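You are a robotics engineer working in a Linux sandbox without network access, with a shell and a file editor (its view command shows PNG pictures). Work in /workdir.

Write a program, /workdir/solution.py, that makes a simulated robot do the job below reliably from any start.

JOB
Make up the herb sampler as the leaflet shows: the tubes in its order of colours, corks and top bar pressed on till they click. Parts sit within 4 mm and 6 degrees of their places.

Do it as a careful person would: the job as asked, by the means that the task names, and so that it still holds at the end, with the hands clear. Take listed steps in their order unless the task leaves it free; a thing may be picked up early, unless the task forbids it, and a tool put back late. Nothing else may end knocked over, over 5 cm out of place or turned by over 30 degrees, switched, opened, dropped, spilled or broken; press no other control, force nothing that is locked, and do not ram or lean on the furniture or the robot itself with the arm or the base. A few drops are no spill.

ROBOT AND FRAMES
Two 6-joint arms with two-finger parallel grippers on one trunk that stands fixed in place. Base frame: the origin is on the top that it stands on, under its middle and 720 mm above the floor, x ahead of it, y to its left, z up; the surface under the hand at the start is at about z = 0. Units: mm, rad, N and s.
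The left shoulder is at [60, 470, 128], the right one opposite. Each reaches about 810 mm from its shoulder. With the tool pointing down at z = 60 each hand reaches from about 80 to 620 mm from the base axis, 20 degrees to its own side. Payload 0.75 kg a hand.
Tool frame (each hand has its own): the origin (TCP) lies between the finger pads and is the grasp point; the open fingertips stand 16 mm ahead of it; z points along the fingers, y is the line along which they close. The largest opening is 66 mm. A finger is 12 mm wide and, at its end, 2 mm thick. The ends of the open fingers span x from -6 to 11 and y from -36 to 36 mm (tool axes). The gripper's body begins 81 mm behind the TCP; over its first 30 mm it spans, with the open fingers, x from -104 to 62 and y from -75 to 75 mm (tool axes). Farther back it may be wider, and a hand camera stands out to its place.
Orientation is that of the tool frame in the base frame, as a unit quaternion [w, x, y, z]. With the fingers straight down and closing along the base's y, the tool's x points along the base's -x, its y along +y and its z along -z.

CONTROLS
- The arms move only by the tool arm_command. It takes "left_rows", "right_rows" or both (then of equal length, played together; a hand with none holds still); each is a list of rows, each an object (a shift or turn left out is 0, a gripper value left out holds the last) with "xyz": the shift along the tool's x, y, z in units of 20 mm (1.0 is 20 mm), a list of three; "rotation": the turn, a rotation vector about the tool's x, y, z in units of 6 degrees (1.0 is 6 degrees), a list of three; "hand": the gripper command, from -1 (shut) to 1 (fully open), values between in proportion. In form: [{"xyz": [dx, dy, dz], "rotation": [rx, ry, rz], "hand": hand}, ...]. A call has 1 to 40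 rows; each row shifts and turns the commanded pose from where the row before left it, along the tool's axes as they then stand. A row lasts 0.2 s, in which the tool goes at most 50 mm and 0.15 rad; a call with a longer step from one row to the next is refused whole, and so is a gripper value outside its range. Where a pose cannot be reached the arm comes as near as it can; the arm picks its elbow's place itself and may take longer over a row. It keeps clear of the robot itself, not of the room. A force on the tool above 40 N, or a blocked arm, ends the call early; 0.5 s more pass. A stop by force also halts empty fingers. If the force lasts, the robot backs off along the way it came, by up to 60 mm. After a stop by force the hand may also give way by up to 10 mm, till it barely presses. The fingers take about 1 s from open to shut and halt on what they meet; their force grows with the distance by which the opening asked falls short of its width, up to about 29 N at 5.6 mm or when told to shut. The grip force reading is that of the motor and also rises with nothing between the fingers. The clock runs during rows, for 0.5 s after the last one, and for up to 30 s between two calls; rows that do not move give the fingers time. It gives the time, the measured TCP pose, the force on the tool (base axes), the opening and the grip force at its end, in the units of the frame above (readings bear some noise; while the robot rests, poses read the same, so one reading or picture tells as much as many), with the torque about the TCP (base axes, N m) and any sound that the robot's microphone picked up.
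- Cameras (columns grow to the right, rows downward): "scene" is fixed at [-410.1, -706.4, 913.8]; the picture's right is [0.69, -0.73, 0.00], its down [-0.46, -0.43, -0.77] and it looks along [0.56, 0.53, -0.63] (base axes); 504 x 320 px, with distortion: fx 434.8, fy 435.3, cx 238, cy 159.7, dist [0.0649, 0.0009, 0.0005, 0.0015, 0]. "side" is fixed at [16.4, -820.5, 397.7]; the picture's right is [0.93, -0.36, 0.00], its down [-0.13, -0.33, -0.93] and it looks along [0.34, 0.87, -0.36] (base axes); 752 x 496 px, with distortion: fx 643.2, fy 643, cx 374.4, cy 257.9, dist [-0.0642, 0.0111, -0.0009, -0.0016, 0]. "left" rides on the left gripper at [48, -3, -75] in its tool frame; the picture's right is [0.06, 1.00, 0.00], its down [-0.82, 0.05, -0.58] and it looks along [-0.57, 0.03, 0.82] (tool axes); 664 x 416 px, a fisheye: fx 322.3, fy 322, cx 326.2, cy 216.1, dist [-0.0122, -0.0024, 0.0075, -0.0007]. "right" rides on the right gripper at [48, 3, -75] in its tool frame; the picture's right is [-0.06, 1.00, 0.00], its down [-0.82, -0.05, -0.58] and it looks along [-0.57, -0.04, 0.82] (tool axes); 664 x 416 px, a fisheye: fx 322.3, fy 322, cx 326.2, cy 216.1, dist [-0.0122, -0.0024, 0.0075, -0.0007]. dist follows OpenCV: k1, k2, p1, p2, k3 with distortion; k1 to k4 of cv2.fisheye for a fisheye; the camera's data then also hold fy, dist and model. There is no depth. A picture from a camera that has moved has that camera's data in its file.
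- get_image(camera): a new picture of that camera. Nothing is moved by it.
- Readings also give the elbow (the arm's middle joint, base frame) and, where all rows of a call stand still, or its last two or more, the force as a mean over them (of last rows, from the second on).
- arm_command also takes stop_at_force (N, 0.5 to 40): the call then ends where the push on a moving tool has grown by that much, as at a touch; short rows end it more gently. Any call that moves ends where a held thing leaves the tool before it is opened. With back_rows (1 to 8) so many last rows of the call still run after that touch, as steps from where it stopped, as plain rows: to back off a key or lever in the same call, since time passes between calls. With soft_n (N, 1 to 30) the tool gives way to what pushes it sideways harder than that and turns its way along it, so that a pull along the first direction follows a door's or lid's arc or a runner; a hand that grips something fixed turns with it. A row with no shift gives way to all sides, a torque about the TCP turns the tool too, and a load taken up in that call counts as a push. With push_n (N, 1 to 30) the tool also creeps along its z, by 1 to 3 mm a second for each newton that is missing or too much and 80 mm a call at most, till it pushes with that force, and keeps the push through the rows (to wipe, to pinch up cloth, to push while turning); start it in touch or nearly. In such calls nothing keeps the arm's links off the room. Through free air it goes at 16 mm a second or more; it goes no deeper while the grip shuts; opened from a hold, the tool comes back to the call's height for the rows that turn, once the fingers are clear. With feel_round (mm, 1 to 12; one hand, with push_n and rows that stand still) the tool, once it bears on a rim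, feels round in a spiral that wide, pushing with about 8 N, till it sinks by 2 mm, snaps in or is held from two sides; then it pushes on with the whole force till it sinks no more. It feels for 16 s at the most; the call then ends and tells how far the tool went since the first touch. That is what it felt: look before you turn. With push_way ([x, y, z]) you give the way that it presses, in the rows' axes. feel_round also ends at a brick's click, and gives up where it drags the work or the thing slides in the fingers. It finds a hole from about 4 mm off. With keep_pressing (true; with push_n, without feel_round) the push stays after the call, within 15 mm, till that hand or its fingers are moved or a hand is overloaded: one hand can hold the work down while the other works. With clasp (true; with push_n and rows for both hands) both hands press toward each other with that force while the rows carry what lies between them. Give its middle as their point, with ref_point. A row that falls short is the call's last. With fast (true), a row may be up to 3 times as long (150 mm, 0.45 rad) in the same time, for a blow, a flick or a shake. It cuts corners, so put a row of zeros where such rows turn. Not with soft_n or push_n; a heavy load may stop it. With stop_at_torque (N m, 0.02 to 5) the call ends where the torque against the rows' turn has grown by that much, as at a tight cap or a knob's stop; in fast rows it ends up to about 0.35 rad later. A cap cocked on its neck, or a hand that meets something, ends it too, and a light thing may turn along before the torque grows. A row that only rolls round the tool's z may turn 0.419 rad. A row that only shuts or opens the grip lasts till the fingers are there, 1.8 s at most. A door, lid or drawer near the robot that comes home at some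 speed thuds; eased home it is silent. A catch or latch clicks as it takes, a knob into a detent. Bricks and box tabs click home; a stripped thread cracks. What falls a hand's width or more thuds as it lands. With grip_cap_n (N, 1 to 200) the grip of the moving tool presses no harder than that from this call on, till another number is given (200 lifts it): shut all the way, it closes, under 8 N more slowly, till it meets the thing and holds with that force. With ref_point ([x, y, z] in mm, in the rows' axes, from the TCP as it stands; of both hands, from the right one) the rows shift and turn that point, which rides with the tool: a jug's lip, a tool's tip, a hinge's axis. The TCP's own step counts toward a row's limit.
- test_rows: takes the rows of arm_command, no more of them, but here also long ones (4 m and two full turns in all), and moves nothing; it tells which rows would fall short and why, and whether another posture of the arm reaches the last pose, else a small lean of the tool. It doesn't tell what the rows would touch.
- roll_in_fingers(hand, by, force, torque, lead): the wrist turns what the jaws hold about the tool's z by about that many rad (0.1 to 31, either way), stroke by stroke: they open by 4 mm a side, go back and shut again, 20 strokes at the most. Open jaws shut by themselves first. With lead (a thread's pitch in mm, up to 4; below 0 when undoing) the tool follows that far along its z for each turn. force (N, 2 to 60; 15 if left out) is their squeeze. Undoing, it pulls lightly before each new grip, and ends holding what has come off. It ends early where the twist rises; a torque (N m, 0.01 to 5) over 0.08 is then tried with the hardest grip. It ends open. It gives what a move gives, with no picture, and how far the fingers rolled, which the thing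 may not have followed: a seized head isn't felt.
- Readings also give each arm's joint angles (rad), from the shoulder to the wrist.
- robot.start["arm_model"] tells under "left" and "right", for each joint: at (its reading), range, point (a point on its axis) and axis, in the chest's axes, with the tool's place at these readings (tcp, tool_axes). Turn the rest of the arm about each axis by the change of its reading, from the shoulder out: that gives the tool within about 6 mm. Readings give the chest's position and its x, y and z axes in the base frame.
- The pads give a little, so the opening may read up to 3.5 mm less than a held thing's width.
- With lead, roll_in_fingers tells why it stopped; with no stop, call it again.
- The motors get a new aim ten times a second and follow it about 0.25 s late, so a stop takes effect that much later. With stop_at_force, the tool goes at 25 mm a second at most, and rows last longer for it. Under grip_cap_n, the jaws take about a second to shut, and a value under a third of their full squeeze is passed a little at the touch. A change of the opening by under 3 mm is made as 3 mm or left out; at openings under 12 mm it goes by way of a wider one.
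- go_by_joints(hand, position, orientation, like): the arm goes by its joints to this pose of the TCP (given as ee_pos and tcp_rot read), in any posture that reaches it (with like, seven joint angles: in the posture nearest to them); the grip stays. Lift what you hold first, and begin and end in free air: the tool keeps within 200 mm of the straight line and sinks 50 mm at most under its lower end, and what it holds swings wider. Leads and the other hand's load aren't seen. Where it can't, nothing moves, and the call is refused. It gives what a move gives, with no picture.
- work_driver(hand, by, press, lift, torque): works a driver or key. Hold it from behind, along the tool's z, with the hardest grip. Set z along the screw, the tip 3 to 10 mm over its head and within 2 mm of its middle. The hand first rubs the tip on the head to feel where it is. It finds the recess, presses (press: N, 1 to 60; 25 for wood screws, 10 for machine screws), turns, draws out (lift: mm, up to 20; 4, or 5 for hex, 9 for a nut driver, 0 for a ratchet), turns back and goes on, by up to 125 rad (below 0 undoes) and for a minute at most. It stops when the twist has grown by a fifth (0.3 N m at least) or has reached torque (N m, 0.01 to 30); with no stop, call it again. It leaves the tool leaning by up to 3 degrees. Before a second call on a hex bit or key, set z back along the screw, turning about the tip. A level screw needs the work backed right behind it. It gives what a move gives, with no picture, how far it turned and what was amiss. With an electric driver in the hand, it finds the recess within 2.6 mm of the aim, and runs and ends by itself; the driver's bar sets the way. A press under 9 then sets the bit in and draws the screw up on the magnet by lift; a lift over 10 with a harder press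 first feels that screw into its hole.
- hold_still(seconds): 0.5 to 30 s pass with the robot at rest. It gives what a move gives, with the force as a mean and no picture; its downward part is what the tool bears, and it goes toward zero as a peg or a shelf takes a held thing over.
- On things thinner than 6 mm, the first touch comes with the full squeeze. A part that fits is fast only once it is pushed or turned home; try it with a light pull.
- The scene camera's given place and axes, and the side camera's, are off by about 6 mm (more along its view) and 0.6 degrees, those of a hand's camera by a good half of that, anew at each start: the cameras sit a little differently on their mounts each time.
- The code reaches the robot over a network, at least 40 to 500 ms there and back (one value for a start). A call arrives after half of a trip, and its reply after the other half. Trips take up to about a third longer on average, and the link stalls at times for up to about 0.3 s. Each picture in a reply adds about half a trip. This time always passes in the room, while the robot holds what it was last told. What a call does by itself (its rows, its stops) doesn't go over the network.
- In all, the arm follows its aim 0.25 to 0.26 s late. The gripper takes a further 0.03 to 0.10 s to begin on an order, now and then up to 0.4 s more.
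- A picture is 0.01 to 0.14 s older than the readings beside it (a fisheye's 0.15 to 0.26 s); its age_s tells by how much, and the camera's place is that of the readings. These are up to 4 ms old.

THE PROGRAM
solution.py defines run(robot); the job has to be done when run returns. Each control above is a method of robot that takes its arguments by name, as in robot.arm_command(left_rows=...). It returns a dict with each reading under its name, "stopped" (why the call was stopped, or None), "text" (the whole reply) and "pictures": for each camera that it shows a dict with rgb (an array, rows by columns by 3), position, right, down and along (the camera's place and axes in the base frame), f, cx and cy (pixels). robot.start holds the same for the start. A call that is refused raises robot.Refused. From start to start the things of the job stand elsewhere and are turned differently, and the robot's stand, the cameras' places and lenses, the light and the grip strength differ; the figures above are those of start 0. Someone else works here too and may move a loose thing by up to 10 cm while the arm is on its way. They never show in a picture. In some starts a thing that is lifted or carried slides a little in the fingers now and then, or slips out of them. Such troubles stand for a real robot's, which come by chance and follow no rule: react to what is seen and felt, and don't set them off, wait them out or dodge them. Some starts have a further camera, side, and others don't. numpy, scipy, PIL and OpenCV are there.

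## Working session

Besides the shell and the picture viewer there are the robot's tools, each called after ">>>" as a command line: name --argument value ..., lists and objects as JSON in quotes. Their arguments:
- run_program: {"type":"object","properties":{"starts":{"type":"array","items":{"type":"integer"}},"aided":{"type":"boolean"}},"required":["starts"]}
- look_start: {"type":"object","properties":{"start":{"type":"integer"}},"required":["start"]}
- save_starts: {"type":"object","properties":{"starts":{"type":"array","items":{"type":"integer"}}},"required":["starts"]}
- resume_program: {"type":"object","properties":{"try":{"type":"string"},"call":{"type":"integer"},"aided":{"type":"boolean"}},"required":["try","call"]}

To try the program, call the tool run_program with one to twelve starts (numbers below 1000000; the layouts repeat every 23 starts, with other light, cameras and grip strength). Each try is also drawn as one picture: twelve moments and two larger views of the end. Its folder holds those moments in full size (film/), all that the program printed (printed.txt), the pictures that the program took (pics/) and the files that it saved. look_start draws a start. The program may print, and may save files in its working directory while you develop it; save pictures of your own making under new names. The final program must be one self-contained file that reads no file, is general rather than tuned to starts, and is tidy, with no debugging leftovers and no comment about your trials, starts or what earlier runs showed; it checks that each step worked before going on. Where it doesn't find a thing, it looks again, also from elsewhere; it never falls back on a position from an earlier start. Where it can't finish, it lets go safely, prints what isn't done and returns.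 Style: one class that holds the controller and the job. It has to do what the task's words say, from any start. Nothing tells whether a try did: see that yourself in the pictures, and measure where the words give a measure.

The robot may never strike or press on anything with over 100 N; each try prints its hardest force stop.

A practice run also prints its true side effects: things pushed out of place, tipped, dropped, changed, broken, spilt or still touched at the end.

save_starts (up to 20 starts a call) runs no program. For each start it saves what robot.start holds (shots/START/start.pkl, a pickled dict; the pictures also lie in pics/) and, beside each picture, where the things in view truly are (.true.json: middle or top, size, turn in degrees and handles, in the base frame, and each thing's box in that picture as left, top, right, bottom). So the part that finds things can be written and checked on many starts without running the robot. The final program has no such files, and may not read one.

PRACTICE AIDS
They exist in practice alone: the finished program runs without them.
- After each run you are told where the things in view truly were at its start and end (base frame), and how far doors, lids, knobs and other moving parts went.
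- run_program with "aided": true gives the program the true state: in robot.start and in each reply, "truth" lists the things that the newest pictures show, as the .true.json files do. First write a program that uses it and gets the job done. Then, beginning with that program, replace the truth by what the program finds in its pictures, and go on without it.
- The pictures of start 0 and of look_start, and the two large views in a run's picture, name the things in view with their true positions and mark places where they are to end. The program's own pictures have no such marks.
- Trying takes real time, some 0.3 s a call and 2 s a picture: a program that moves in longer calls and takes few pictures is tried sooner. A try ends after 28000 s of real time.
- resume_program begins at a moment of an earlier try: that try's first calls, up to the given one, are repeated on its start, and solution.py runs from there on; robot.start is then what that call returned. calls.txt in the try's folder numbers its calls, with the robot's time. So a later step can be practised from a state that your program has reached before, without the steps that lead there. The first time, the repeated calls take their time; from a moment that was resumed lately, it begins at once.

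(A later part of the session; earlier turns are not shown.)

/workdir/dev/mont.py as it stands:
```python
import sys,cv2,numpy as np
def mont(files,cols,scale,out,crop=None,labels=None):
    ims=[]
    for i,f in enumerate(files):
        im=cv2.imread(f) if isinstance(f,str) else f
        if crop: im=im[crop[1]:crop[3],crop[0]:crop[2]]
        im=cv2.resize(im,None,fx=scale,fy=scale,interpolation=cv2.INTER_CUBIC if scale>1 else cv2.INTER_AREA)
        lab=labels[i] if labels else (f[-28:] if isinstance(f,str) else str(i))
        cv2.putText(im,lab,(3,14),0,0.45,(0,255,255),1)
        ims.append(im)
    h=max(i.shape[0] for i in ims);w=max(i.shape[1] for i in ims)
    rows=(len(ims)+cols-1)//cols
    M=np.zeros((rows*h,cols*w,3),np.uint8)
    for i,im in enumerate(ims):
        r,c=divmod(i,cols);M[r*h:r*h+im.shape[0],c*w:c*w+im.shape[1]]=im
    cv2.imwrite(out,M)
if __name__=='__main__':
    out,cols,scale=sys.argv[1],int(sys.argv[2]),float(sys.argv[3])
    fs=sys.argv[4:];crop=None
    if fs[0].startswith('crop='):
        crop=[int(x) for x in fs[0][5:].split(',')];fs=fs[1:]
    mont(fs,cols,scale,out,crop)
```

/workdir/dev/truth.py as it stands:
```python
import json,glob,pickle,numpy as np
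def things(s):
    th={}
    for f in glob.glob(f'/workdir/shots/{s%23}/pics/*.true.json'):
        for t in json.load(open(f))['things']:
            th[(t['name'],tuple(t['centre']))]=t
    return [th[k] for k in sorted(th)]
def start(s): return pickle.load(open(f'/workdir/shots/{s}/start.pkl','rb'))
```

```bash
cd /workdir/dev; tail -c 200 src/c_geom.py | cat -A | tail -3; head -3 src/d_ctrl.py; printf '\n\n' >> src/c_geom.py; ./build.sh; grep -n -B4 '^class HerbSampler' ../solution.py; grep -nE 'open\(|pickle|truth|print\(' ../solution.py; python3 - <<'E'
import re
s=open('/workdir/solution.py').read()
print('triple blanks',len(re.findall(r'\n\n\n\n',s)),'trailing ws',len(re.findall(r'[ \t]+\n',s)))
E
cp -r src src_033; cp ../solution.py /workdir/dev/final_033.py; md5sum ../solution.py
```

```text
., fingers:fingers + len(HAND_BALLS)] -= margin$
    distances[..., fingers:] = np.minimum(distances[..., fingers:], points[..., fingers:, 2] - TRAY_FLOOR)$
    return (distances - balls[:, 3]).min(-1)$
class HerbSampler:
    """The controller of both arms, what they have seen, and the job."""

579-    distances[..., fingers:] = np.minimum(distances[..., fingers:], points[..., fingers:, 2] - TRAY_FLOOR)
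580-    return (distances - balls[:, 3]).min(-1)
581-
582-
583:class HerbSampler:
1849:            print(f"Stopped, because {trouble}. Not done: {missing}.")
1853:            print(f"The hands are not clear, because {trouble}.")
triple blanks 0 trailing ws 0
63973a42dce535041ca051cdc0401a39  ../solution.py
```

>>> run_program --starts '[140,141,142,143,144,145,146,147,148,149,150,151]' --aided false

```text
start 140: the program ran to its end; ended at 964 s after 514 calls; force stops 0; side effects: none; picture: runs/033_start140/film.png
truly, at the start (base frame, mm): teak tube stand middle [345.0, 75.0, 73.0], turned -94.0 degrees; moringa tube middle [403.0, 427.0, 61.0], turned -107.0 degrees; roselle tube middle [346.0, 445.0, 61.0], turned -107.0 degrees; lemongrass tube middle [368.0, 316.0, 61.0], turned -107.0 degrees; blue pea tube middle [329.0, 389.0, 61.0], turned -107.0 degrees; turmeric tube middle [311.0, 334.0, 61.0], turned -107.0 degrees; basil tube middle [386.0, 371.0, 61.0], turned -107.0 degrees; cork middle [300.0, -150.0, 18.0], turned -147.0 degrees; cork middle [380.0, -259.0, 18.0], turned -51.0 degrees; cork middle [277.0, -280.0, 12.0], turned -164.0 degrees; cork middle [375.0, -144.0, 18.0], turned 90.0 degrees; cork middle [375.0, -200.0, 18.0], turned 90.0 degrees; cork middle [330.0, -308.0, 13.0], turned 6.0 degrees; top bar middle [447.0, 64.0, 8.0], turned -86.0 degrees; small parts board middle [345.0, -200.0, 3.0], turned -90.0 degrees; filling block middle [357.0, 380.0, 13.0], turned -107.0 degrees
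truly, at the end (base frame, mm): teak tube stand middle [345.0, 75.0, 73.0], turned -94.0 degrees; moringa tube middle [353.0, 180.0, 65.0], turned -180.0 degrees; roselle tube middle [350.0, 137.0, 65.0], turned -168.0 degrees; lemongrass tube middle [346.0, 96.0, 65.0], turned -146.0 degrees; blue pea tube middle [344.0, 54.0, 65.0], turned -171.0 degrees; turmeric tube middle [340.0, 12.0, 65.0], turned -159.0 degrees; basil tube middle [338.0, -29.0, 65.0], turned -154.0 degrees; cork middle [340.0, 12.0, 121.0], turned -144.0 degrees; cork middle [346.0, 96.0, 121.0], turned 14.0 degrees; cork middle [350.0, 137.0, 121.0], turned -108.0 degrees; cork middle [344.0, 54.0, 121.0], turned 99.0 degrees; cork middle [338.0, -29.0, 121.0], turned 106.0 degrees; cork middle [353.0, 180.0, 121.0], turned -13.0 degrees; top bar middle [345.0, 75.0, 142.0], turned -94.0 degrees; filling block middle [356.0, 381.0, 13.0], turned -107.0 degrees; tea towel middle [347.0, -429.0, 15.0], its own corners [[223.0, -391.0, 1.0], [210.0, -513.0, 1.0], [485.0, -526.0, 1.0], [499.0, -384.0, 1.0]], 44% lying open

start 141: the program ran to its end; ended at 760 s after 478 calls; force stops 0; side effects: none; picture: runs/033_start141/film.png
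truly, at the start (base frame, mm): teak tube stand middle [334.0, 14.0, 73.0], turned -87.0 degrees; moringa tube middle [350.0, 378.0, 61.0], turned -90.0 degrees; roselle tube middle [290.0, 377.0, 61.0], turned -90.0 degrees; lemongrass tube middle [350.0, 262.0, 61.0], turned -90.0 degrees; blue pea tube middle [290.0, 319.0, 61.0], turned -90.0 degrees; turmeric tube middle [290.0, 261.0, 61.0], turned -90.0 degrees; basil tube middle [350.0, 320.0, 61.0], turned -90.0 degrees; cork middle [294.0, -189.0, 18.0], turned 22.0 degrees; cork middle [340.0, -263.0, 18.0], turned -68.0 degrees; cork middle [314.0, -329.0, 18.0], turned -135.0 degrees; cork middle [365.0, -197.0, 18.0], turned 89.0 degrees; cork middle [408.0, -281.0, 12.0], turned 60.0 degrees; cork middle [378.0, -354.0, 13.0], turned -22.0 degrees; top bar middle [441.0, 43.0, 8.0], turned -89.0 degrees; filling block middle [320.0, 319.0, 13.0], turned -90.0 degrees; small parts board middle [333.0, -252.0, 3.0], turned -91.0 degrees
truly, at the end (base frame, mm): teak tube stand middle [334.0, 15.0, 73.0], turned -87.0 degrees; moringa tube middle [328.0, 119.0, 65.0], turned -144.0 degrees; roselle tube middle [331.0, 78.0, 65.0], turned -125.0 degrees; lemongrass tube middle [333.0, 35.0, 65.0], turned -111.0 degrees; blue pea tube middle [335.0, -7.0, 65.0], turned -126.0 degrees; turmeric tube middle [338.0, -48.0, 65.0], turned -90.0 degrees; basil tube middle [340.0, -90.0, 65.0], turned -119.0 degrees; cork middle [335.0, -7.0, 121.0], turned 66.0 degrees; cork middle [340.0, -90.0, 121.0], turned -41.0 degrees; cork middle [331.0, 78.0, 121.0], turned -131.0 degrees; cork middle [338.0, -48.0, 121.0], turned 94.0 degrees; cork middle [333.0, 35.0, 121.0], turned 95.0 degrees; cork middle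 [328.0, 119.0, 121.0], turned 151.0 degrees; top bar middle [334.0, 15.0, 142.0], turned -87.0 degrees; filling block middle [320.0, 320.0, 13.0], turned -90.0 degrees; tea towel middle [347.0, -479.0, 15.0], its own corners [[223.0, -441.0, 1.0], [210.0, -563.0, 1.0], [485.0, -576.0, 1.0], [500.0, -434.0, 1.0]], 44% lying open

start 142: the program ran to its end; ended at 799 s after 496 calls; force stops 0; side effects: none; picture: runs/033_start142/film.png
truly, at the start (base frame, mm): teak tube stand middle [273.0, 47.0, 73.0], turned 57.0 degrees; moringa tube middle [405.0, 373.0, 61.0], turned -110.0 degrees; roselle tube middle [348.0, 394.0, 61.0], turned -110.0 degrees; lemongrass tube middle [365.0, 264.0, 61.0], turned -110.0 degrees; blue pea tube middle [329.0, 339.0, 61.0], turned -110.0 degrees; turmeric tube middle [309.0, 285.0, 61.0], turned -110.0 degrees; basil tube middle [385.0, 319.0, 61.0], turned -110.0 degrees; cork middle [335.0, -158.0, 18.0], turned 69.0 degrees; cork middle [320.0, -227.0, 18.0], turned 173.0 degrees; cork middle [291.0, -264.0, 18.0], turned 76.0 degrees; cork middle [387.0, -157.0, 18.0], turned 65.0 degrees; cork middle [417.0, -215.0, 13.0], turned 75.0 degrees; cork middle [349.0, -279.0, 18.0], turned 76.0 degrees; top bar middle [472.0, -7.0, 8.0], turned -90.0 degrees; small parts board middle [334.0, -217.0, 3.0], turned -104.0 degrees; filling block middle [357.0, 329.0, 13.0], turned -110.0 degrees
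truly, at the end (base frame, mm): teak tube stand middle [273.0, 47.0, 73.0], turned 57.0 degrees; moringa tube middle [216.0, -41.0, 65.0], turned 173.0 degrees; roselle tube middle [239.0, -6.0, 65.0], turned 171.0 degrees; lemongrass tube middle [261.0, 30.0, 65.0], turned 168.0 degrees; blue pea tube middle [285.0, 65.0, 65.0], turned -177.0 degrees; turmeric tube middle [307.0, 100.0, 65.0], turned -167.0 degrees; basil tube middle [330.0, 135.0, 65.0], turned 167.0 degrees; cork middle [239.0, -6.0, 121.0], turned 92.0 degrees; cork middle [216.0, -41.0, 121.0], turned -158.0 degrees; cork middle [285.0, 65.0, 121.0], turned 105.0 degrees; cork middle [261.0, 30.0, 121.0], turned 92.0 degrees; cork middle [330.0, 135.0, 121.0], turned 69.0 degrees; cork middle [307.0, 100.0, 121.0], turned -171.0 degrees; top bar middle [273.0, 47.0, 142.0], turned -123.0 degrees; filling block middle [356.0, 329.0, 13.0], turned -110.0 degrees; tea towel middle [347.0, -479.0, 15.0], its own corners [[223.0, -441.0, 1.0], [210.0, -563.0, 1.0], [485.0, -576.0, 1.0], [499.0, -434.0, 1.0]], 44% lying open

start 143: the program ran to its end; ended at 1167 s after 601 calls; force stops 0; side effects: none; picture: runs/033_start143/film.png
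truly, at the start (base frame, mm): teak tube stand middle [329.0, 44.0, 73.0], turned -102.0 degrees; moringa tube middle [365.0, 409.0, 61.0], turned -71.0 degrees; roselle tube middle [308.0, 390.0, 61.0], turned -71.0 degrees; lemongrass tube middle [402.0, 299.0, 61.0], turned -71.0 degrees; blue pea tube middle [327.0, 335.0, 61.0], turned -71.0 degrees; turmeric tube middle [345.0, 280.0, 61.0], turned -71.0 degrees; basil tube middle [384.0, 354.0, 61.0], turned -71.0 degrees; cork middle [326.0, -238.0, 18.0], turned -174.0 degrees; cork middle [426.0, -195.0, 14.0], turned 94.0 degrees; cork middle [372.0, -259.0, 18.0], turned 165.0 degrees; cork middle [367.0, -145.0, 13.0], turned 175.0 degrees; cork middle [293.0, -142.0, 13.0], turned 5.0 degrees; cork middle [379.0, -349.0, 13.0], turned -6.0 degrees; top bar middle [447.0, 20.0, 8.0], turned -86.0 degrees; small parts board middle [347.0, -248.0, 3.0], turned -93.0 degrees; sampler leaflet middle [622.0, -59.0, 133.0], turned -91.0 degrees
truly, at the end (base frame, mm): teak tube stand middle [329.0, 44.0, 73.0], turned -102.0 degrees; moringa tube middle [350.0, 147.0, 65.0], turned -148.0 degrees; roselle tube middle [342.0, 106.0, 65.0], turned -126.0 degrees; lemongrass tube middle [333.0, 65.0, 65.0], turned -103.0 degrees; blue pea tube middle [325.0, 23.0, 65.0], turned -132.0 degrees; turmeric tube middle [316.0, -17.0, 65.0], turned -95.0 degrees; basil tube middle [307.0, -59.0, 65.0], turned -124.0 degrees; cork middle [325.0, 23.0, 121.0], turned -137.0 degrees; cork middle [342.0, 106.0, 121.0], turned 163.0 degrees; cork middle [316.0, -17.0, 121.0], turned -166.0 degrees; cork middle [333.0, 65.0, 121.0], turned 13.0 degrees; cork middle [307.0, -59.0, 121.0], turned -130.0 degrees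; cork middle [350.0, 147.0, 121.0], turned -19.0 degrees; top bar middle [329.0, 44.0, 142.0], turned -102.0 degrees; filling block middle [355.0, 345.0, 13.0], turned -71.0 degrees; tea towel middle [347.0, -479.0, 15.0], its own corners [[223.0, -441.0, 1.0], [210.0, -563.0, 1.0], [485.0, -576.0, 1.0], [500.0, -434.0, 1.0]], 44% lying open

start 144: the program ran to its end; ended at 961 s after 518 calls; force stops 0; side effects: none; picture: runs/033_start144/film.png
truly, at the start (base frame, mm): teak tube stand middle [296.0, 50.0, 73.0], turned -121.0 degrees; moringa tube middle [360.0, 378.0, 61.0], turned -76.0 degrees; roselle tube middle [302.0, 364.0, 61.0], turned -76.0 degrees; lemongrass tube middle [388.0, 266.0, 61.0], turned -76.0 degrees; blue pea tube middle [316.0, 308.0, 61.0], turned -76.0 degrees; turmeric tube middle [330.0, 251.0, 61.0], turned -76.0 degrees; basil tube middle [374.0, 322.0, 61.0], turned -76.0 degrees; cork middle [313.0, -151.0, 13.0], turned -126.0 degrees; cork middle [311.0, -252.0, 18.0], turned 74.0 degrees; cork middle [386.0, -336.0, 12.0], turned 39.0 degrees; cork middle [404.0, -170.0, 12.0], turned 163.0 degrees; cork middle [421.0, -264.0, 13.0], turned -172.0 degrees; cork middle [341.0, -357.0, 13.0], turned 133.0 degrees; top bar middle [456.0, 30.0, 8.0], turned -90.0 degrees; small parts board middle [340.0, -261.0, 3.0], turned -106.0 degrees; filling block middle [345.0, 315.0, 13.0], turned -76.0 degrees
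truly, at the end (base frame, mm): teak tube stand middle [296.0, 50.0, 73.0], turned -121.0 degrees; moringa tube middle [350.0, 141.0, 65.0], turned -165.0 degrees; roselle tube middle [328.0, 104.0, 65.0], turned -143.0 degrees; lemongrass tube middle [307.0, 68.0, 65.0], turned -105.0 degrees; blue pea tube middle [285.0, 32.0, 65.0], turned -134.0 degrees; turmeric tube middle [264.0, -4.0, 65.0], turned -126.0 degrees; basil tube middle [242.0, -40.0, 65.0], turned -142.0 degrees; cork middle [307.0, 68.0, 121.0], turned -140.0 degrees; cork middle [264.0, -4.0, 121.0], turned 93.0 degrees; cork middle [242.0, -40.0, 121.0], turned 92.0 degrees; cork middle [285.0, 32.0, 121.0], turned 151.0 degrees; cork middle [328.0, 104.0, 121.0], turned -117.0 degrees; cork middle [350.0, 141.0, 121.0], turned -124.0 degrees; top bar middle [296.0, 50.0, 142.0], turned -121.0 degrees; filling block middle [345.0, 315.0, 13.0], turned -76.0 degrees; tea towel middle [347.0, -479.0, 15.0], its own corners [[223.0, -441.0, 1.0], [210.0, -563.0, 1.0], [485.0, -576.0, 1.0], [500.0, -434.0, 1.0]], 44% lying open

start 145: the program ran to its end; ended at 974 s after 483 calls; force stops 0; side effects: none; picture: runs/033_start145/film.png
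truly, at the start (base frame, mm): teak tube stand middle [328.0, -20.0, 73.0], turned -90.0 degrees; moringa tube middle [377.0, 326.0, 61.0], turned -101.0 degrees; roselle tube middle [319.0, 338.0, 61.0], turned -101.0 degrees; lemongrass tube middle [355.0, 212.0, 61.0], turned -101.0 degrees; blue pea tube middle [307.0, 281.0, 61.0], turned -101.0 degrees; turmeric tube middle [296.0, 224.0, 61.0], turned -101.0 degrees; basil tube middle [366.0, 269.0, 61.0], turned -101.0 degrees; cork middle [316.0, -205.0, 13.0], turned -57.0 degrees; cork middle [308.0, -300.0, 18.0], turned 90.0 degrees; cork middle [272.0, -380.0, 12.0], turned 28.0 degrees; cork middle [368.0, -244.0, 18.0], turned 90.0 degrees; cork middle [369.0, -291.0, 18.0], turned 14.0 degrees; cork middle [364.0, -346.0, 18.0], turned 14.0 degrees; top bar middle [443.0, -10.0, 8.0], turned -76.0 degrees; small parts board middle [338.0, -300.0, 3.0], turned -90.0 degrees; filling block middle [337.0, 275.0, 13.0], turned -101.0 degrees
truly, at the end (base frame, mm): teak tube stand middle [328.0, -20.0, 73.0], turned -90.0 degrees; moringa tube middle [327.0, 85.0, 65.0], turned -151.0 degrees; roselle tube middle [328.0, 43.0, 65.0], turned -134.0 degrees; lemongrass tube middle [327.0, 1.0, 65.0], turned -120.0 degrees; blue pea tube middle [328.0, -41.0, 65.0], turned -139.0 degrees; turmeric tube middle [328.0, -83.0, 65.0], turned -84.0 degrees; basil tube middle [327.0, -125.0, 65.0], turned -142.0 degrees; cork middle [327.0, 85.0, 121.0], turned -103.0 degrees; cork middle [327.0, -125.0, 121.0], turned 115.0 degrees; cork middle [328.0, 43.0, 121.0], turned 140.0 degrees; cork middle [328.0, -41.0, 121.0], turned 99.0 degrees; cork middle [328.0, -83.0, 121.0], turned 44.0 degrees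; cork middle [327.0, 1.0, 121.0], turned 52.0 degrees; top bar middle [328.0, -20.0, 142.0], turned -90.0 degrees; filling block middle [335.0, 276.0, 13.0], turned -101.0 degrees; small parts board middle [338.0, -300.0, 3.0], turned -90.0 degrees

start 146: the program ran to its end; ended at 979 s after 575 calls; force stops 0; side effects: none; picture: runs/033_start146/film.png
truly, at the start (base frame, mm): teak tube stand middle [317.0, 81.0, 73.0], turned -81.0 degrees; moringa tube middle [399.0, 424.0, 61.0], turned -95.0 degrees; roselle tube middle [339.0, 429.0, 61.0], turned -95.0 degrees; lemongrass tube middle [389.0, 308.0, 61.0], turned -95.0 degrees; blue pea tube middle [334.0, 372.0, 61.0], turned -95.0 degrees; turmeric tube middle [329.0, 314.0, 61.0], turned -95.0 degrees; basil tube middle [394.0, 366.0, 61.0], turned -95.0 degrees; cork middle [285.0, -147.0, 18.0], turned -142.0 degrees; cork middle [308.0, -203.0, 18.0], turned 89.0 degrees; cork middle [308.0, -259.0, 18.0], turned 89.0 degrees; cork middle [352.0, -163.0, 18.0], turned -3.0 degrees; cork middle [368.0, -204.0, 18.0], turned 89.0 degrees; cork middle [378.0, -314.0, 13.0], turned 178.0 degrees; top bar middle [432.0, 81.0, 8.0], turned 84.0 degrees; small parts board middle [338.0, -203.0, 3.0], turned -91.0 degrees; sampler leaflet middle [624.0, 68.0, 133.0], turned -90.0 degrees
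truly, at the end (base frame, mm): teak tube stand middle [316.0, 81.0, 73.0], turned -81.0 degrees; moringa tube middle [300.0, 185.0, 65.0], turned -153.0 degrees; roselle tube middle [307.0, 144.0, 65.0], turned -138.0 degrees; lemongrass tube middle [313.0, 102.0, 65.0], turned -91.0 degrees; blue pea tube middle [320.0, 60.0, 65.0], turned -144.0 degrees; turmeric tube middle [326.0, 19.0, 65.0], turned -131.0 degrees; basil tube middle [333.0, -23.0, 65.0], turned -143.0 degrees; cork middle [320.0, 60.0, 121.0], turned -129.0 degrees; cork middle [333.0, -23.0, 121.0], turned 112.0 degrees; cork middle [307.0, 144.0, 121.0], turned 144.0 degrees; cork middle [326.0, 19.0, 121.0], turned -42.0 degrees; cork middle [313.0, 102.0, 121.0], turned 118.0 degrees; cork middle [300.0, 185.0, 121.0], turned 144.0 degrees; top bar middle [316.0, 81.0, 142.0], turned 99.0 degrees; filling block middle [364.0, 369.0, 13.0], turned -95.0 degrees; tea towel middle [347.0, -429.0, 15.0], its own corners [[223.0, -391.0, 1.0], [210.0, -513.0, 1.0], [485.0, -526.0, 1.0], [499.0, -384.0, 1.0]], 44% lying open

start 147: the program ran to its end; ended at 804 s after 488 calls; force stops 0; side effects: none; picture: runs/033_start147/film.png
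truly, at the start (base frame, mm): teak tube stand middle [330.0, 68.0, 73.0], turned -81.0 degrees; moringa tube middle [338.0, 438.0, 61.0], turned -54.0 degrees; roselle tube middle [289.0, 403.0, 61.0], turned -54.0 degrees; lemongrass tube middle [405.0, 344.0, 61.0], turned -54.0 degrees; blue pea tube middle [323.0, 356.0, 61.0], turned -54.0 degrees; turmeric tube middle [356.0, 309.0, 61.0], turned -54.0 degrees; basil tube middle [371.0, 391.0, 61.0], turned -54.0 degrees; cork middle [285.0, -154.0, 18.0], turned 99.0 degrees; cork middle [322.0, -206.0, 18.0], turned 17.0 degrees; cork middle [323.0, -266.0, 18.0], turned 36.0 degrees; cork middle [344.0, -145.0, 18.0], turned 99.0 degrees; cork middle [372.0, -185.0, 18.0], turned 177.0 degrees; cork middle [374.0, -253.0, 18.0], turned 31.0 degrees; top bar middle [446.0, 51.0, 8.0], turned -90.0 degrees; filling block middle [347.0, 374.0, 13.0], turned -54.0 degrees; sampler leaflet middle [621.0, 177.0, 133.0], turned -91.0 degrees
truly, at the end (base frame, mm): teak tube stand middle [330.0, 68.0, 73.0], turned -81.0 degrees; moringa tube middle [314.0, 172.0, 65.0], turned -115.0 degrees; roselle tube middle [320.0, 130.0, 65.0], turned -89.0 degrees; lemongrass tube middle [327.0, 89.0, 65.0], turned -86.0 degrees; blue pea tube middle [334.0, 47.0, 65.0], turned -95.0 degrees; turmeric tube middle [340.0, 6.0, 65.0], turned -91.0 degrees; basil tube middle [347.0, -36.0, 65.0], turned -121.0 degrees; cork middle [340.0, 6.0, 121.0], turned 98.0 degrees; cork middle [314.0, 172.0, 121.0], turned 54.0 degrees; cork middle [320.0, 130.0, 121.0], turned 67.0 degrees; cork middle [334.0, 47.0, 121.0], turned 60.0 degrees; cork middle [347.0, -36.0, 121.0], turned -156.0 degrees; cork middle [327.0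, 89.0, 121.0], turned 95.0 degrees; top bar middle [330.0, 68.0, 142.0], turned -81.0 degrees; filling block middle [346.0, 374.0, 13.0], turned -54.0 degrees; tea towel middle [347.0, -429.0, 15.0], its own corners [[223.0, -391.0, 1.0], [210.0, -513.0, 1.0], [485.0, -526.0, 1.0], [499.0, -384.0, 1.0]], 44% lying open

start 148: the program ran to its end; ended at 653 s after 426 calls; force stops 0; side effects: none; picture: runs/033_start148/film.png
truly, at the start (base frame, mm): teak tube stand middle [349.0, 16.0, 73.0], turned -95.0 degrees; moringa tube middle [353.0, 378.0, 61.0], turned -90.0 degrees; roselle tube middle [293.0, 379.0, 61.0], turned -90.0 degrees; lemongrass tube middle [353.0, 262.0, 61.0], turned -90.0 degrees; blue pea tube middle [293.0, 321.0, 61.0], turned -90.0 degrees; turmeric tube middle [293.0, 263.0, 61.0], turned -90.0 degrees; basil tube middle [353.0, 320.0, 61.0], turned -90.0 degrees; cork middle [277.0, -186.0, 13.0], turned -142.0 degrees; cork middle [311.0, -260.0, 18.0], turned 16.0 degrees; cork middle [336.0, -344.0, 18.0], turned 174.0 degrees; cork middle [368.0, -215.0, 18.0], turned 95.0 degrees; cork middle [389.0, -257.0, 18.0], turned 72.0 degrees; cork middle [271.0, -319.0, 12.0], turned 17.0 degrees; top bar middle [441.0, 144.0, 8.0], turned -92.0 degrees; small parts board middle [344.0, -273.0, 3.0], turned -85.0 degrees; filling block middle [323.0, 321.0, 13.0], turned -90.0 degrees
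truly, at the end (base frame, mm): teak tube stand middle [349.0, 16.0, 73.0], turned -95.0 degrees; moringa tube middle [353.0, 378.0, 61.0], turned -90.0 degrees; roselle tube middle [293.0, 379.0, 61.0], turned -90.0 degrees; lemongrass tube middle [353.0, 262.0, 61.0], turned -90.0 degrees; blue pea tube middle [293.0, 321.0, 61.0], turned -90.0 degrees; turmeric tube middle [293.0, 263.0, 61.0], turned -90.0 degrees; basil tube middle [353.0, 320.0, 61.0], turned -90.0 degrees; cork middle [277.0, -186.0, 13.0], turned -142.0 degrees; cork middle [311.0, -260.0, 18.0], turned 16.0 degrees; cork middle [336.0, -344.0, 18.0], turned 174.0 degrees; cork middle [368.0, -215.0, 18.0], turned 95.0 degrees; cork middle [389.0, -257.0, 18.0], turned 72.0 degrees; cork middle [271.0, -319.0, 12.0], turned 17.0 degrees; top bar middle [441.0, 144.0, 8.0], turned -92.0 degrees; small parts board middle [344.0, -273.0, 3.0], turned -85.0 degrees; filling block middle [323.0, 321.0, 13.0], turned -90.0 degrees
Stopped, because the leaflet cannot be read. Not done: the whole sampler.

start 149: the program ran to its end; ended at 930 s after 502 calls; force stops 0; side effects: none; picture: runs/033_start149/film.png
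truly, at the start (base frame, mm): teak tube stand middle [273.0, 106.0, 73.0], turned 100.0 degrees; moringa tube middle [350.0, 465.0, 61.0], turned -89.0 degrees; roselle tube middle [290.0, 464.0, 61.0], turned -89.0 degrees; lemongrass tube middle [352.0, 349.0, 61.0], turned -89.0 degrees; blue pea tube middle [291.0, 406.0, 61.0], turned -89.0 degrees; turmeric tube middle [292.0, 348.0, 61.0], turned -89.0 degrees; basil tube middle [351.0, 407.0, 61.0], turned -89.0 degrees; cork middle [308.0, -144.0, 18.0], turned 90.0 degrees; cork middle [308.0, -200.0, 18.0], turned 90.0 degrees; cork middle [311.0, -297.0, 13.0], turned -17.0 degrees; cork middle [368.0, -144.0, 18.0], turned 90.0 degrees; cork middle [364.0, -209.0, 18.0], turned 135.0 degrees; cork middle [368.0, -256.0, 18.0], turned 90.0 degrees; top bar middle [449.0, -5.0, 8.0], turned 76.0 degrees; filling block middle [321.0, 407.0, 13.0], turned -89.0 degrees; small parts board middle [338.0, -200.0, 3.0], turned -90.0 degrees
truly, at the end (base frame, mm): teak tube stand middle [273.0, 106.0, 73.0], turned 100.0 degrees; moringa tube middle [293.0, 2.0, 65.0], turned -153.0 degrees; roselle tube middle [285.0, 44.0, 65.0], turned -152.0 degrees; lemongrass tube middle [277.0, 85.0, 65.0], turned -116.0 degrees; blue pea tube middle [270.0, 127.0, 65.0], turned -138.0 degrees; turmeric tube middle [262.0, 168.0, 65.0], turned -112.0 degrees; basil tube middle [254.0, 209.0, 65.0], turned -142.0 degrees; cork middle [277.0, 85.0, 121.0], turned 107.0 degrees; cork middle [293.0, 2.0, 121.0], turned 113.0 degrees; cork middle [254.0, 209.0, 121.0], turned -5.0 degrees; cork middle [285.0, 44.0, 121.0], turned 129.0 degrees; cork middle [270.0, 127.0, 121.0], turned 133.0 degrees; cork middle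 [262.0, 168.0, 121.0], turned 125.0 degrees; top bar middle [273.0, 106.0, 142.0], turned 100.0 degrees; filling block middle [321.0, 407.0, 13.0], turned -89.0 degrees; tea towel middle [347.0, -429.0, 15.0], its own corners [[223.0, -391.0, 1.0], [210.0, -513.0, 1.0], [485.0, -526.0, 1.0], [500.0, -384.0, 1.0]], 44% lying open

start 150: the program ran to its end; ended at 951 s after 549 calls; force stops 0; side effects: none; picture: runs/033_start150/film.png
truly, at the start (base frame, mm): teak tube stand middle [306.0, 23.0, 73.0], turned 100.0 degrees; moringa tube middle [389.0, 408.0, 61.0], turned -82.0 degrees; roselle tube middle [329.0, 399.0, 61.0], turned -82.0 degrees; lemongrass tube middle [405.0, 293.0, 61.0], turned -82.0 degrees; blue pea tube middle [338.0, 342.0, 61.0], turned -82.0 degrees; turmeric tube middle [346.0, 285.0, 61.0], turned -82.0 degrees; basil tube middle [397.0, 350.0, 61.0], turned -82.0 degrees; cork middle [266.0, -176.0, 13.0], turned 93.0 degrees; cork middle [320.0, -259.0, 18.0], turned 172.0 degrees; cork middle [308.0, -306.0, 18.0], turned 90.0 degrees; cork middle [380.0, -173.0, 18.0], turned -12.0 degrees; cork middle [368.0, -250.0, 18.0], turned 90.0 degrees; cork middle [366.0, -350.0, 14.0], turned 0.0 degrees; top bar middle [456.0, -126.0, 8.0], turned -79.0 degrees; filling block middle [367.0, 346.0, 13.0], turned -82.0 degrees; small parts board middle [338.0, -250.0, 3.0], turned -90.0 degrees
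truly, at the end (base frame, mm): teak tube stand middle [261.0, 104.0, 73.0], turned 96.0 degrees; moringa tube middle [272.0, 0.0, 65.0], turned -140.0 degrees; roselle tube middle [268.0, 42.0, 65.0], turned -136.0 degrees; lemongrass tube middle [263.0, 83.0, 65.0], turned -113.0 degrees; blue pea tube middle [259.0, 125.0, 65.0], turned -111.0 degrees; turmeric tube middle [254.0, 167.0, 65.0], turned -100.0 degrees; basil tube middle [249.0, 209.0, 65.0], turned -131.0 degrees; cork middle [254.0, 167.0, 121.0], turned 81.0 degrees; cork middle [272.0, 0.0, 121.0], turned -159.0 degrees; cork middle [259.0, 125.0, 121.0], turned 95.0 degrees; cork middle [263.0, 83.0, 121.0], turned 11.0 degrees; cork middle [268.0, 42.0, 121.0], turned 122.0 degrees; cork middle [249.0, 209.0, 121.0], turned -5.0 degrees; top bar middle [261.0, 104.0, 142.0], turned -84.0 degrees; filling block middle [367.0, 346.0, 13.0], turned -82.0 degrees; tea towel middle [347.0, -479.0, 15.0], its own corners [[223.0, -441.0, 1.0], [210.0, -563.0, 1.0], [485.0, -576.0, 1.0], [499.0, -434.0, 1.0]], 44% lying open

start 151: the program ran to its end; ended at 789 s after 483 calls; force stops 0; side effects: none; picture: runs/033_start151/film.png
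truly, at the start (base frame, mm): teak tube stand middle [330.0, -3.0, 73.0], turned -89.0 degrees; moringa tube middle [403.0, 326.0, 61.0], turned -90.0 degrees; roselle tube middle [343.0, 326.0, 61.0], turned -90.0 degrees; lemongrass tube middle [404.0, 210.0, 61.0], turned -90.0 degrees; blue pea tube middle [344.0, 268.0, 61.0], turned -90.0 degrees; turmeric tube middle [344.0, 210.0, 61.0], turned -90.0 degrees; basil tube middle [404.0, 268.0, 61.0], turned -90.0 degrees; cork middle [322.0, -231.0, 18.0], turned -139.0 degrees; cork middle [269.0, -343.0, 12.0], turned -176.0 degrees; cork middle [319.0, -399.0, 13.0], turned -156.0 degrees; cork middle [368.0, -244.0, 18.0], turned 90.0 degrees; cork middle [368.0, -300.0, 18.0], turned 90.0 degrees; cork middle [368.0, -356.0, 18.0], turned 90.0 degrees; top bar middle [446.0, -15.0, 8.0], turned -97.0 degrees; small parts board middle [338.0, -300.0, 3.0], turned -90.0 degrees; filling block middle [374.0, 268.0, 13.0], turned -90.0 degrees
truly, at the end (base frame, mm): teak tube stand middle [330.0, -3.0, 73.0], turned -89.0 degrees; moringa tube middle [329.0, 102.0, 65.0], turned -142.0 degrees; roselle tube middle [330.0, 60.0, 65.0], turned -121.0 degrees; lemongrass tube middle [330.0, 18.0, 65.0], turned -111.0 degrees; blue pea tube middle [331.0, -24.0, 65.0], turned -127.0 degrees; turmeric tube middle [331.0, -66.0, 65.0], turned -91.0 degrees; basil tube middle [332.0, -109.0, 65.0], turned -133.0 degrees; cork middle [331.0, -24.0, 121.0], turned -105.0 degrees; cork middle [330.0, 18.0, 121.0], turned -146.0 degrees; cork middle [329.0, 102.0, 121.0], turned 32.0 degrees; cork middle [331.0, -66.0, 121.0], turned 114.0 degrees; cork middle [332.0, -109.0, 121.0], turned 122.0 degrees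; cork middle [330.0, 60.0, 121.0], turned 130.0 degrees; top bar middle [330.0, -3.0, 142.0], turned -89.0 degrees; small parts board middle [338.0, -300.0, 3.0], turned -90.0 degrees; filling block middle [372.0, 268.0, 13.0], turned -89.0 degrees
```

```bash
cd /workdir; ls runs/033_start148/pics | grep png | wc -l; ls runs/033_start148/pics | grep png | head -60 | tr '\n' ' '; cat dev/show.py; head -c 1500 runs/033_start148/calls.txt
```

```text
134
000_left.png 000_right.png 000_scene.png 000_side.png 007_left.png 010_left.png 014_left.png 018_left.png 022_left.png 027_right.png 030_right.png 034_right.png 038_right.png 043_left.png 047_left.png 051_left.png 054_left.png 058_left.png 062_left.png 067_right.png 071_right.png 074_right.png 078_right.png 082_right.png 088_left.png 091_left.png 095_left.png 098_left.png 102_left.png 105_right.png 109_right.png 112_right.png 116_right.png 119_right.png 125_left.png 129_left.png 132_left.png 136_left.png 139_left.png 144_right.png 147_right.png 151_right.png 154_right.png 158_right.png 163_left.png 167_left.png 170_left.png 173_left.png 177_left.png 180_right.png 183_right.png 187_right.png 190_right.png 193_right.png 200_left.png 203_left.png 207_left.png 210_left.png 213_left.png 217_right.png """show.py run:num[:crop] ... -> /tmp/a.png with the believed stand, fingers and load drawn in"""
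import sys
from off import *
ims=[];cache={}
cols=int(sys.argv[1]);scale=float(sys.argv[2])
for a in sys.argv[3:]:
    name,nums,*box=a.split(':');R=cache.setdefault(name,None) or Run(name);cache[name]=R
    for num in nums.split(','):
        k=max(k for k,e in enumerate(R.views) if e['number']<=int(num))
        v=R.view(k);H=R.H
        if k+1<len(R.views):
            e=R.views[k+1];H.state=e['state'].copy();H.place(v)
            for arm,l in zip((H.left,H.right),e['world']['loads']):
                if arm.load and l: arm.load.held=l['held']
        im=image(v,scale)
        outline(im,v,H.stand(),stand_outline,scale,(255,255,0),.8);outline(im,v,v.tool,lambda e:finger_outline(v.opening),scale,(0,255,0),.8)
        for arm in (H.left,H.right):
            if arm.load: outline(im,v,H.pose(arm)@arm.load.held,arm.load.kind.outline,scale,(255,0,255),.8)
        for p in H.parts: outline(im,v,p.pose,p.kind.outline,scale,(0,0,255),.7)
        if box: l,t,r,b=(np.array(box[0].split(','),float)*scale).astype(int);im=im[t:b,l:r].copy()
        ims.append(label(im,'%s %d %s'%(name,v.number,v.arm.name)))
ims+=[0*ims[0]]*(-len(ims)%cols)
cv2.imwrite('/tmp/a.png',np.vstack([np.hstack(ims[i:i+cols]) for i in range(0,len(ims),cols)]))
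1 0.8 s go_by_joints
2 1.6 s go_by_joints
3 4.4 s arm_command
4 6.8 s arm_command
5 7.8 s hold_still
6 8.0 s get_image
7 10.4 s arm_command
8 11.5 s hold_still
9 11.5 s get_image
10 14.2 s arm_command
11 15.3 s hold_still
12 15.3 s get_image
13 18.4 s arm_command
14 19.5 s hold_still
15 19.6 s get_image
16 23.7 s arm_command
17 24.7 s hold_still
18 24.8 s get_image
19 28.6 s arm_command
20 32.2 s arm_command
21 33.3 s hold_still
22 33.4 s get_image
23 36.0 s arm_command
24 37.1 s hold_still
25 37.2 s get_image
26 40.3 s arm_command
27 41.3 s hold_still
28 41.4 s get_image
29 45.5 s arm_command
30 46.5 s hold_still
31 46.6 s get_image
32 50.6 s arm_command
33 52.4 s arm_command
34 53.5 s hold_still
35 53.5 s get_image
36 57.4 s arm_command
37 58.5 s hold_still
38 58.6 s get_image
39 61.7 s arm_command
40 62.8 s hold_still
41 62.8 s get_image
42 65.9 s arm_command
43 67.0 s hold_still
44 67.1 s get_image
45 70.4 s arm_command
46 71.4 s hold_still
47 71.5 s get_image
48 75.5 s arm_command
49 76.5 s hold_still
50 76.6 s get_image
51 79.9 s arm_command
52 83.5 s arm_command
53 84.6 s hold_still
54 84.7 s get_image
55 87.8 s arm_command
56 88.9 s hold_still
57 89.0 s get_image
58 92.2 s arm_command
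59 93.2 s hold_still
60 93.3 s get_image
61 96.5 s arm_command
62 97.6 s hold_still
63 97.7 s get_image
64 101.6 s arm_command
65 102.7 s hold_still
66 102.8 s get_image
67 104.1 s go_by_joints
68 104.9 s go_by_joints
69 108.5 s arm_command
70 109.6 s hold_still
71 109.7 s get_image
72 1
```

View /workdir/runs/033_start148/film.png

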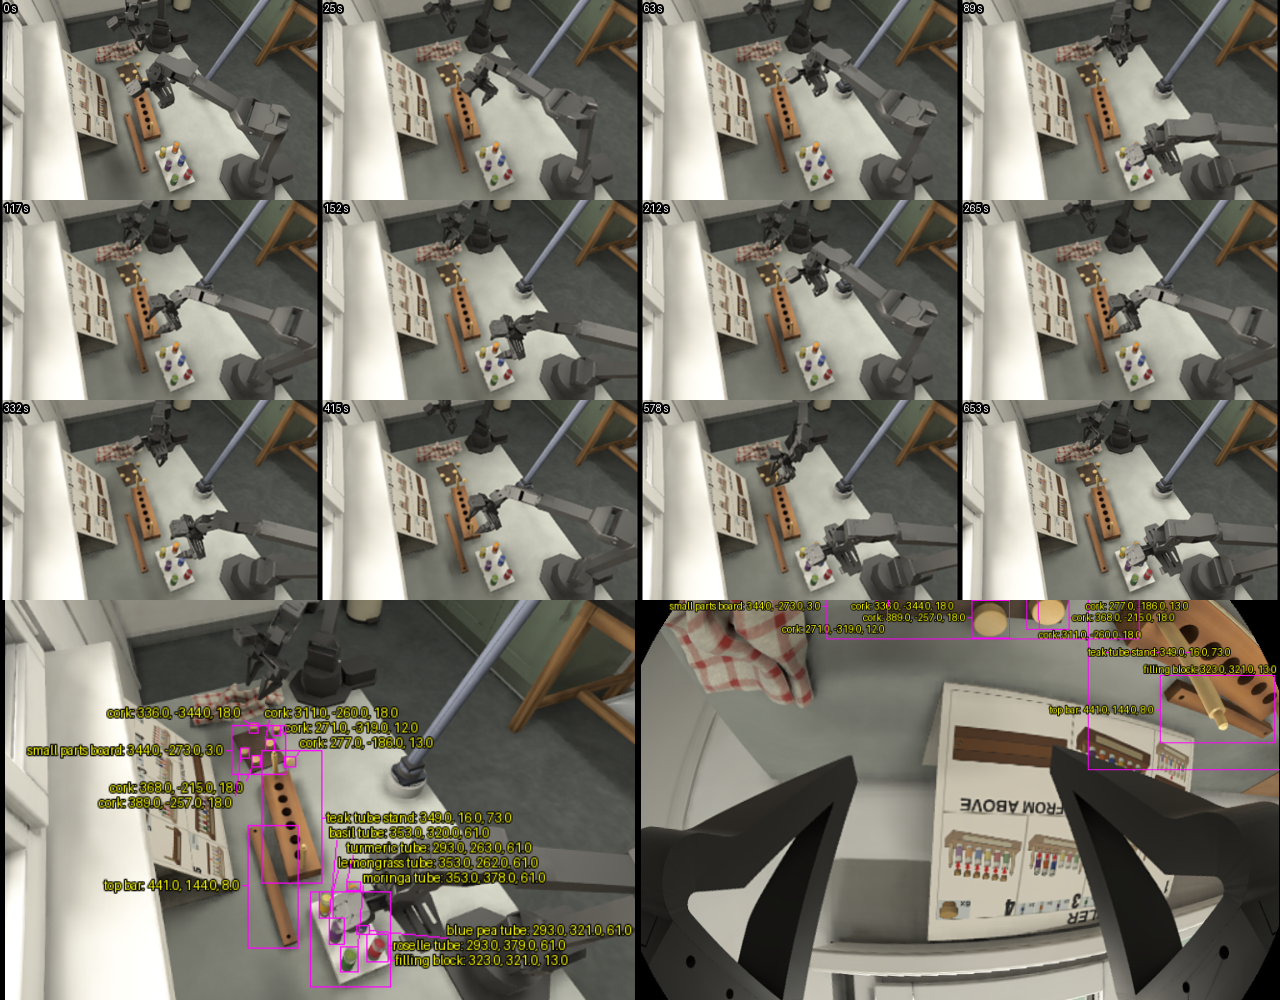

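```bash
cd /workdir; rm -f /tmp/a.png; python3 - <<'E'
import cv2,numpy as np
n=['043_left','047_left','051_left','054_left','058_left','067_right']
ims=[cv2.imread('runs/033_start148/pics/%s.png'%k) for k in n]
cv2.imwrite('/tmp/a.png',np.vstack([np.hstack(ims[i:i+2]) for i in range(0,6,2)]))
E
cat runs/033_start148/pics/047_left.json; cat dev/off.py; cat dev/debug.py | head -120
```

```text
{"position": [283.4, 59.5, 223.7], "right": [-0.0142, 0.9998, 0.0136], "down": [0.2334, -0.01, 0.9723], "along": [0.9723, 0.0169, -0.2332], "f": 322.3, "cx": 326.2, "cy": 216.1, "fy": 322.0, "dist": [-0.0122, -0.0024, 0.0075, -0.0007], "model": "fisheye", "age_s": 0.222}import os
os.environ['OMP_NUM_THREADS']=os.environ['OPENBLAS_NUM_THREADS']='1'
"""offline access to the pictures of a run"""
import pickle,glob,os,json,copy
from sol import *
cv2.setNumThreads(0)
from mont import mont
import truth
exec(open('/workdir/dev/debug.py').read())
class Fake:
    class Refused(Exception): pass
class Run:
        s.path=path if os.path.isdir(path) else '/workdir/runs/'+path
        s.L=pickle.load(open(s.path+'/log.pkl','rb'));s.seed=int(s.path.rstrip('/').split('start')[-1])
        files=sorted((f for f in glob.glob(s.path+'/pics/*.png') if not os.path.basename(f).startswith('000_')),key=lambda f:int(os.path.basename(f).split('_')[0]))
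        gi=[i for i,c in enumerate(s.L['calls']) if c[0]=='get_image']
        s.files=dict(zip(gi,files[len(files)-len(gi):]));s.views=s.L['views']
        r=Fake();r.start=s.L['start'];s.H=HerbSampler(r)
    def view(s,k,final=False):
        e=s.views[k];H=s.H;arm=getattr(H,e['arm']);i=max(j for j in s.files if j<e['number'])
        H.reading=e['reading'];src=s.L if final else e
        H.state=src['state'].copy();H.doubt=src['doubt'].copy();arm.mount=e['mount'] if 'mount' in e else e['mounts'][0];arm.grey=e['grey'];restore(H,e['world'])
        pic=dict(s.L['calls'][i][2]['pictures'][e['arm']]);pic['rgb']=cv2.imread(s.files[i])[...,::-1]
        v=H.make_view(arm,pic);v.tag=e['tag'];v.truth=s.L['calls'][i][2].get('truth');v.number=e['number'];v.file=s.files[i];return v
    def find(s,word): return [k for k,e in enumerate(s.views) if word in e['tag']]
    def at(s,number): return [k for k,e in enumerate(s.views) if e['number']==number][0]
def image(v,scale=1):
    im=np.ascontiguousarray(v.rgb[...,::-1].astype(np.uint8))
    return cv2.resize(im,None,fx=scale,fy=scale,interpolation=cv2.INTER_CUBIC) if scale!=1 else im
def dots(im,px,scale=1,col=(255,0,255),r=1):
    for p in np.atleast_2d(px):
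        if np.isfinite(p).all() and abs(p).max()<5000: cv2.circle(im,tuple((((p+.5)*scale-.5)*16).round().astype(int).tolist()),int(r*16),col,-1,cv2.LINE_AA,4)
def outline(im,v,pose,shape,scale=1,col=(255,0,255),r=1):
    o=shape(apply(inverse(pose),v.pose[:3,3]));dots(im,pixels_of(v,apply(pose,o[:,:3])),scale,col,r)
def crop(im,c,half,scale=1):
    c=(np.array(c)*scale).astype(int);h=(np.array(half)*scale*np.ones(2)).astype(int)
    p=cv2.copyMakeBorder(im,4000//4,4000//4,4000//4,4000//4,cv2.BORDER_CONSTANT);c=np.clip(c,-1000+h,np.array(im.shape[1::-1])+1000-h)+1000
    return p[c[1]-h[1]:c[1]+h[1],c[0]-h[0]:c[0]+h[0]].copy()
def label(im,text): cv2.putText(im,text,(3,13),0,.42,(0,0,0),3);cv2.putText(im,text,(3,13),0,.42,(0,255,255),1);return im
def start_view(s,name):
    r=Fake();r.start=truth.start(s);H=HerbSampler(r);arm=getattr(H,name);r.get_image=lambda camera:r.start;r.hold_still=lambda seconds:r.start
    return H,H.look(arm)
def true_in(s,name): return json.load(open(f'/workdir/shots/{s}/pics/000_{name}.true.json'))['things']

def replay(path):
    """views in order with a calibration that is redone by the present code"""
    R=Run(path);r=Fake();r.start=R.L['start'];H=HerbSampler(r)
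    for e in R.views:
        arm=getattr(H,e['arm']);i=max(j for j in R.files if j<e['number']);H.reading=e['reading']
        if arm.mount is None: arm.mount=e['mount'] if 'mount' in e else e['mounts'][0]
        pic=dict(R.L['calls'][i][2]['pictures'][e['arm']]);pic['rgb']=cv2.imread(R.files[i])[...,::-1]
        v=H.make_view(arm,pic);v.tag=e['tag'];v.seed=R.seed;v.number=e['number'];yield H,v

def views_of(path,*tags):
    """views with the final offline calibration"""
    st=pickle.load(open(path+'/recal.pkl','rb'))
    for H,v in replay(path):
        if v.tag.startswith(tags):
            H.state,H.doubt=st[0].copy(),st[1].copy();H.place(v);H.mask_fingers(v);yield H,v
def nearest(seed,word,p):
    ts=[t for t in truth.things(seed) if word in t['name']]
    if not ts: return None,np.full(3,999.)
    t=min(ts,key=lambda t:np.linalg.norm(t['centre']-p));return t,p-t['centre']
RUNS=sorted(glob.glob('/workdir/runs/00[79]*'))
def pmap(f,xs):
    from multiprocessing import Pool
    with Pool(2) as P: return P.map(f,xs)


# ================================================================ development harness
import pickle, os, sys, time, traceback, copy


def plain(reply):
    out = {k: v for k, v in reply.items() if k not in ("pictures",)}
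    out["pictures"] = {c: {k: v for k, v in p.items() if k != "rgb"} for c, p in reply.get("pictures", {}).items()}
    return out


class Spy:
    """Passes calls on to the robot and keeps them for offline replay."""

    def __init__(self, robot):
        self.robot, self.start, self.Refused = robot, robot.start, robot.Refused
        self.calls, self.truth, self.now = [], {}, 0.0
        self.file = open("log.txt", "w", buffering=1)

    def say(self, *words):
        print("[%d %.0fs]" % (len(self.calls), self.now), *words, file=self.file)

    def __getattr__(self, name):
        def call(**kwargs):
            try:
                reply = getattr(self.robot, name)(**kwargs)
            except self.robot.Refused as error:
                self.calls.append((name, kwargs, str(error)))
                self.say("REFUSED", name, error)
                raise
            self.calls.append((name, kwargs, plain(reply)))
            self.now = reply.get("time_s", self.now)
            for line in reply.get("text", "").split("\n"):
                if any(w in line.lower() for w in ("sound", "click", "thud", "heard")): self.say("SOUND", line[:200])
            if reply.get("stopped"):
                self.say("STOPPED", name, reply["stopped"])
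            return reply
        return call


def flat(part):
    return part and {**vars(part), "kind": part.kind.name}


def dump(H):
    return copy.deepcopy(dict(places=[flat(p) for p in H.places], fixtures=H.fixtures, board=H.board, span=H.span, plate=H.plate, lost=H.lost, stand_lost=H.stand_lost,
                              parts=[flat(p) for p in H.parts], loads=[flat(a.load) for a in (H.left, H.right)]))


def restore(H, world):
    kinds = {k.name: k for k in (TUBE, CORK, BAR)}
    back = lambda d: d and SimpleNamespace(**{**d, "kind": kinds[d["kind"]]})
    world = copy.deepcopy(world)
    H.parts = [back(p) for p in world.pop("parts")]
    if "slots" in world:
        colours = world["colours"] or [None] * 6
        H.places = [make_place(TUBE, "t", x, HOLE_FLOOR, c) for x, c in zip(HOLES, colours[::-1] if world["plate"] > 0 else colours)] + [make_place(CORK, "c", x, CORK_SEAT) for x in HOLES] + [make_place(BAR, "b", 0, POST_TOP)]
        for p, f in zip(H.places, world["slots"] + world["corked"] + [world["bar_on"]]): p.filled = p.done = f
        world["stand_lost"] = False
    else: H.places = [back(p) for p in world.pop("places")]
    for p in H.places: vars(p).setdefault("presses", 0)
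    world.setdefault("span", (-430, 480))
    H.left.load, H.right.load = [back(p) for p in world.pop("loads")]
    vars(H).update(world)


def short(x):
    if isinstance(x, SimpleNamespace):
        if hasattr(x, "side"): return x.name[0].upper()
        if hasattr(x, "rgb"): return "v%d" % x.number
        if hasattr(x, "seat"): return x.name
        if hasattr(x, "way"): return "plan(%s %s c%.0f)" % (x.arm.name[0].upper(), np.degrees(x.way).round().astype(int).tolist(), x.cost)
        if hasattr(x, "kind"): return "%s(%s t%.0f)" % (x.kind.name, middle_of(x.kind, x.pose).round(1).tolist(), np.degrees(tilt_of(x.pose)))
        if hasattr(x, "outline"): return x.name
        if hasattr(x, "share"): return "fit(%d %.2f)" % (x.hits, x.share)
    if isinstance(x, np.ndarray):
        if x.shape == (6,): return "%s%s" % (x[:3].round(1).tolist(), np.degrees(x[3:]).round(1).tolist())
        return str((x[:3, 3] if x.shape == (4, 4) else x).round(1).tolist())
    if isinstance(x, (list, tuple)): return "[%d]" % len(x) if len(x) > 6 else "[" + " ".join(map(short, x)) + "]"
    if callable(x): return ""
    return "%.2f" % x if isinstance(x, float) else str(x)


def traced(name, before=False):
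    def method(self, *args, **kwargs):
        text = name + " " + " ".join(map(short, args))
        if before: self.say(">", text); self.tag = name
        try:
            result = getattr(HerbSampler, name)(self, *args, **kwargs)
        except Trouble as trouble:
            if not getattr(trouble, "told", 0): self.say("TROUBLE in", text, ":", trouble)
            trouble.told = 1
            raise
        if not before: self.say("   ", name, *map(short, args), "->", short(result))
        return result
    return method


class Dev(HerbSampler):
    for _name in ("put", "take", "set_down", "put_aside", "insert", "recover", "survey_stand", "calibrate", "survey_leaflet", "inspect", "thumb"): locals()[_name] = traced(_name, True)
    for _name in ("locate", "find_stand", "plate_side", "find_tubes", "find_corks", "find_bars", "calibrate_mount", "carry"): locals()[_name] = traced(_name)

    def track_stand(self, view, *args):
        self.place(view); a, t = self.stand(), view.tool
        result = super().track_stand(view, *args)
        self.say("    track", short(view), None if result is None else short(gap(inverse(self.stand()) @ view.tool, inverse(a) @ t)), short(result))
        return result

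    def check_load(self, view, arm):
        a = arm.load.held
        result = super().check_load(view, arm)
        self.say("    load", short(view), short(view.arm), short(result), short(gap(arm.load.held, a)))
        return result

    def measure(self, view, place):
        pose = super().measure(view, place)
        self.say("    measure", short(view), place.name, None if pose is None else short(gap(pose, self.stand() @ place.seat)))
        return pose
```

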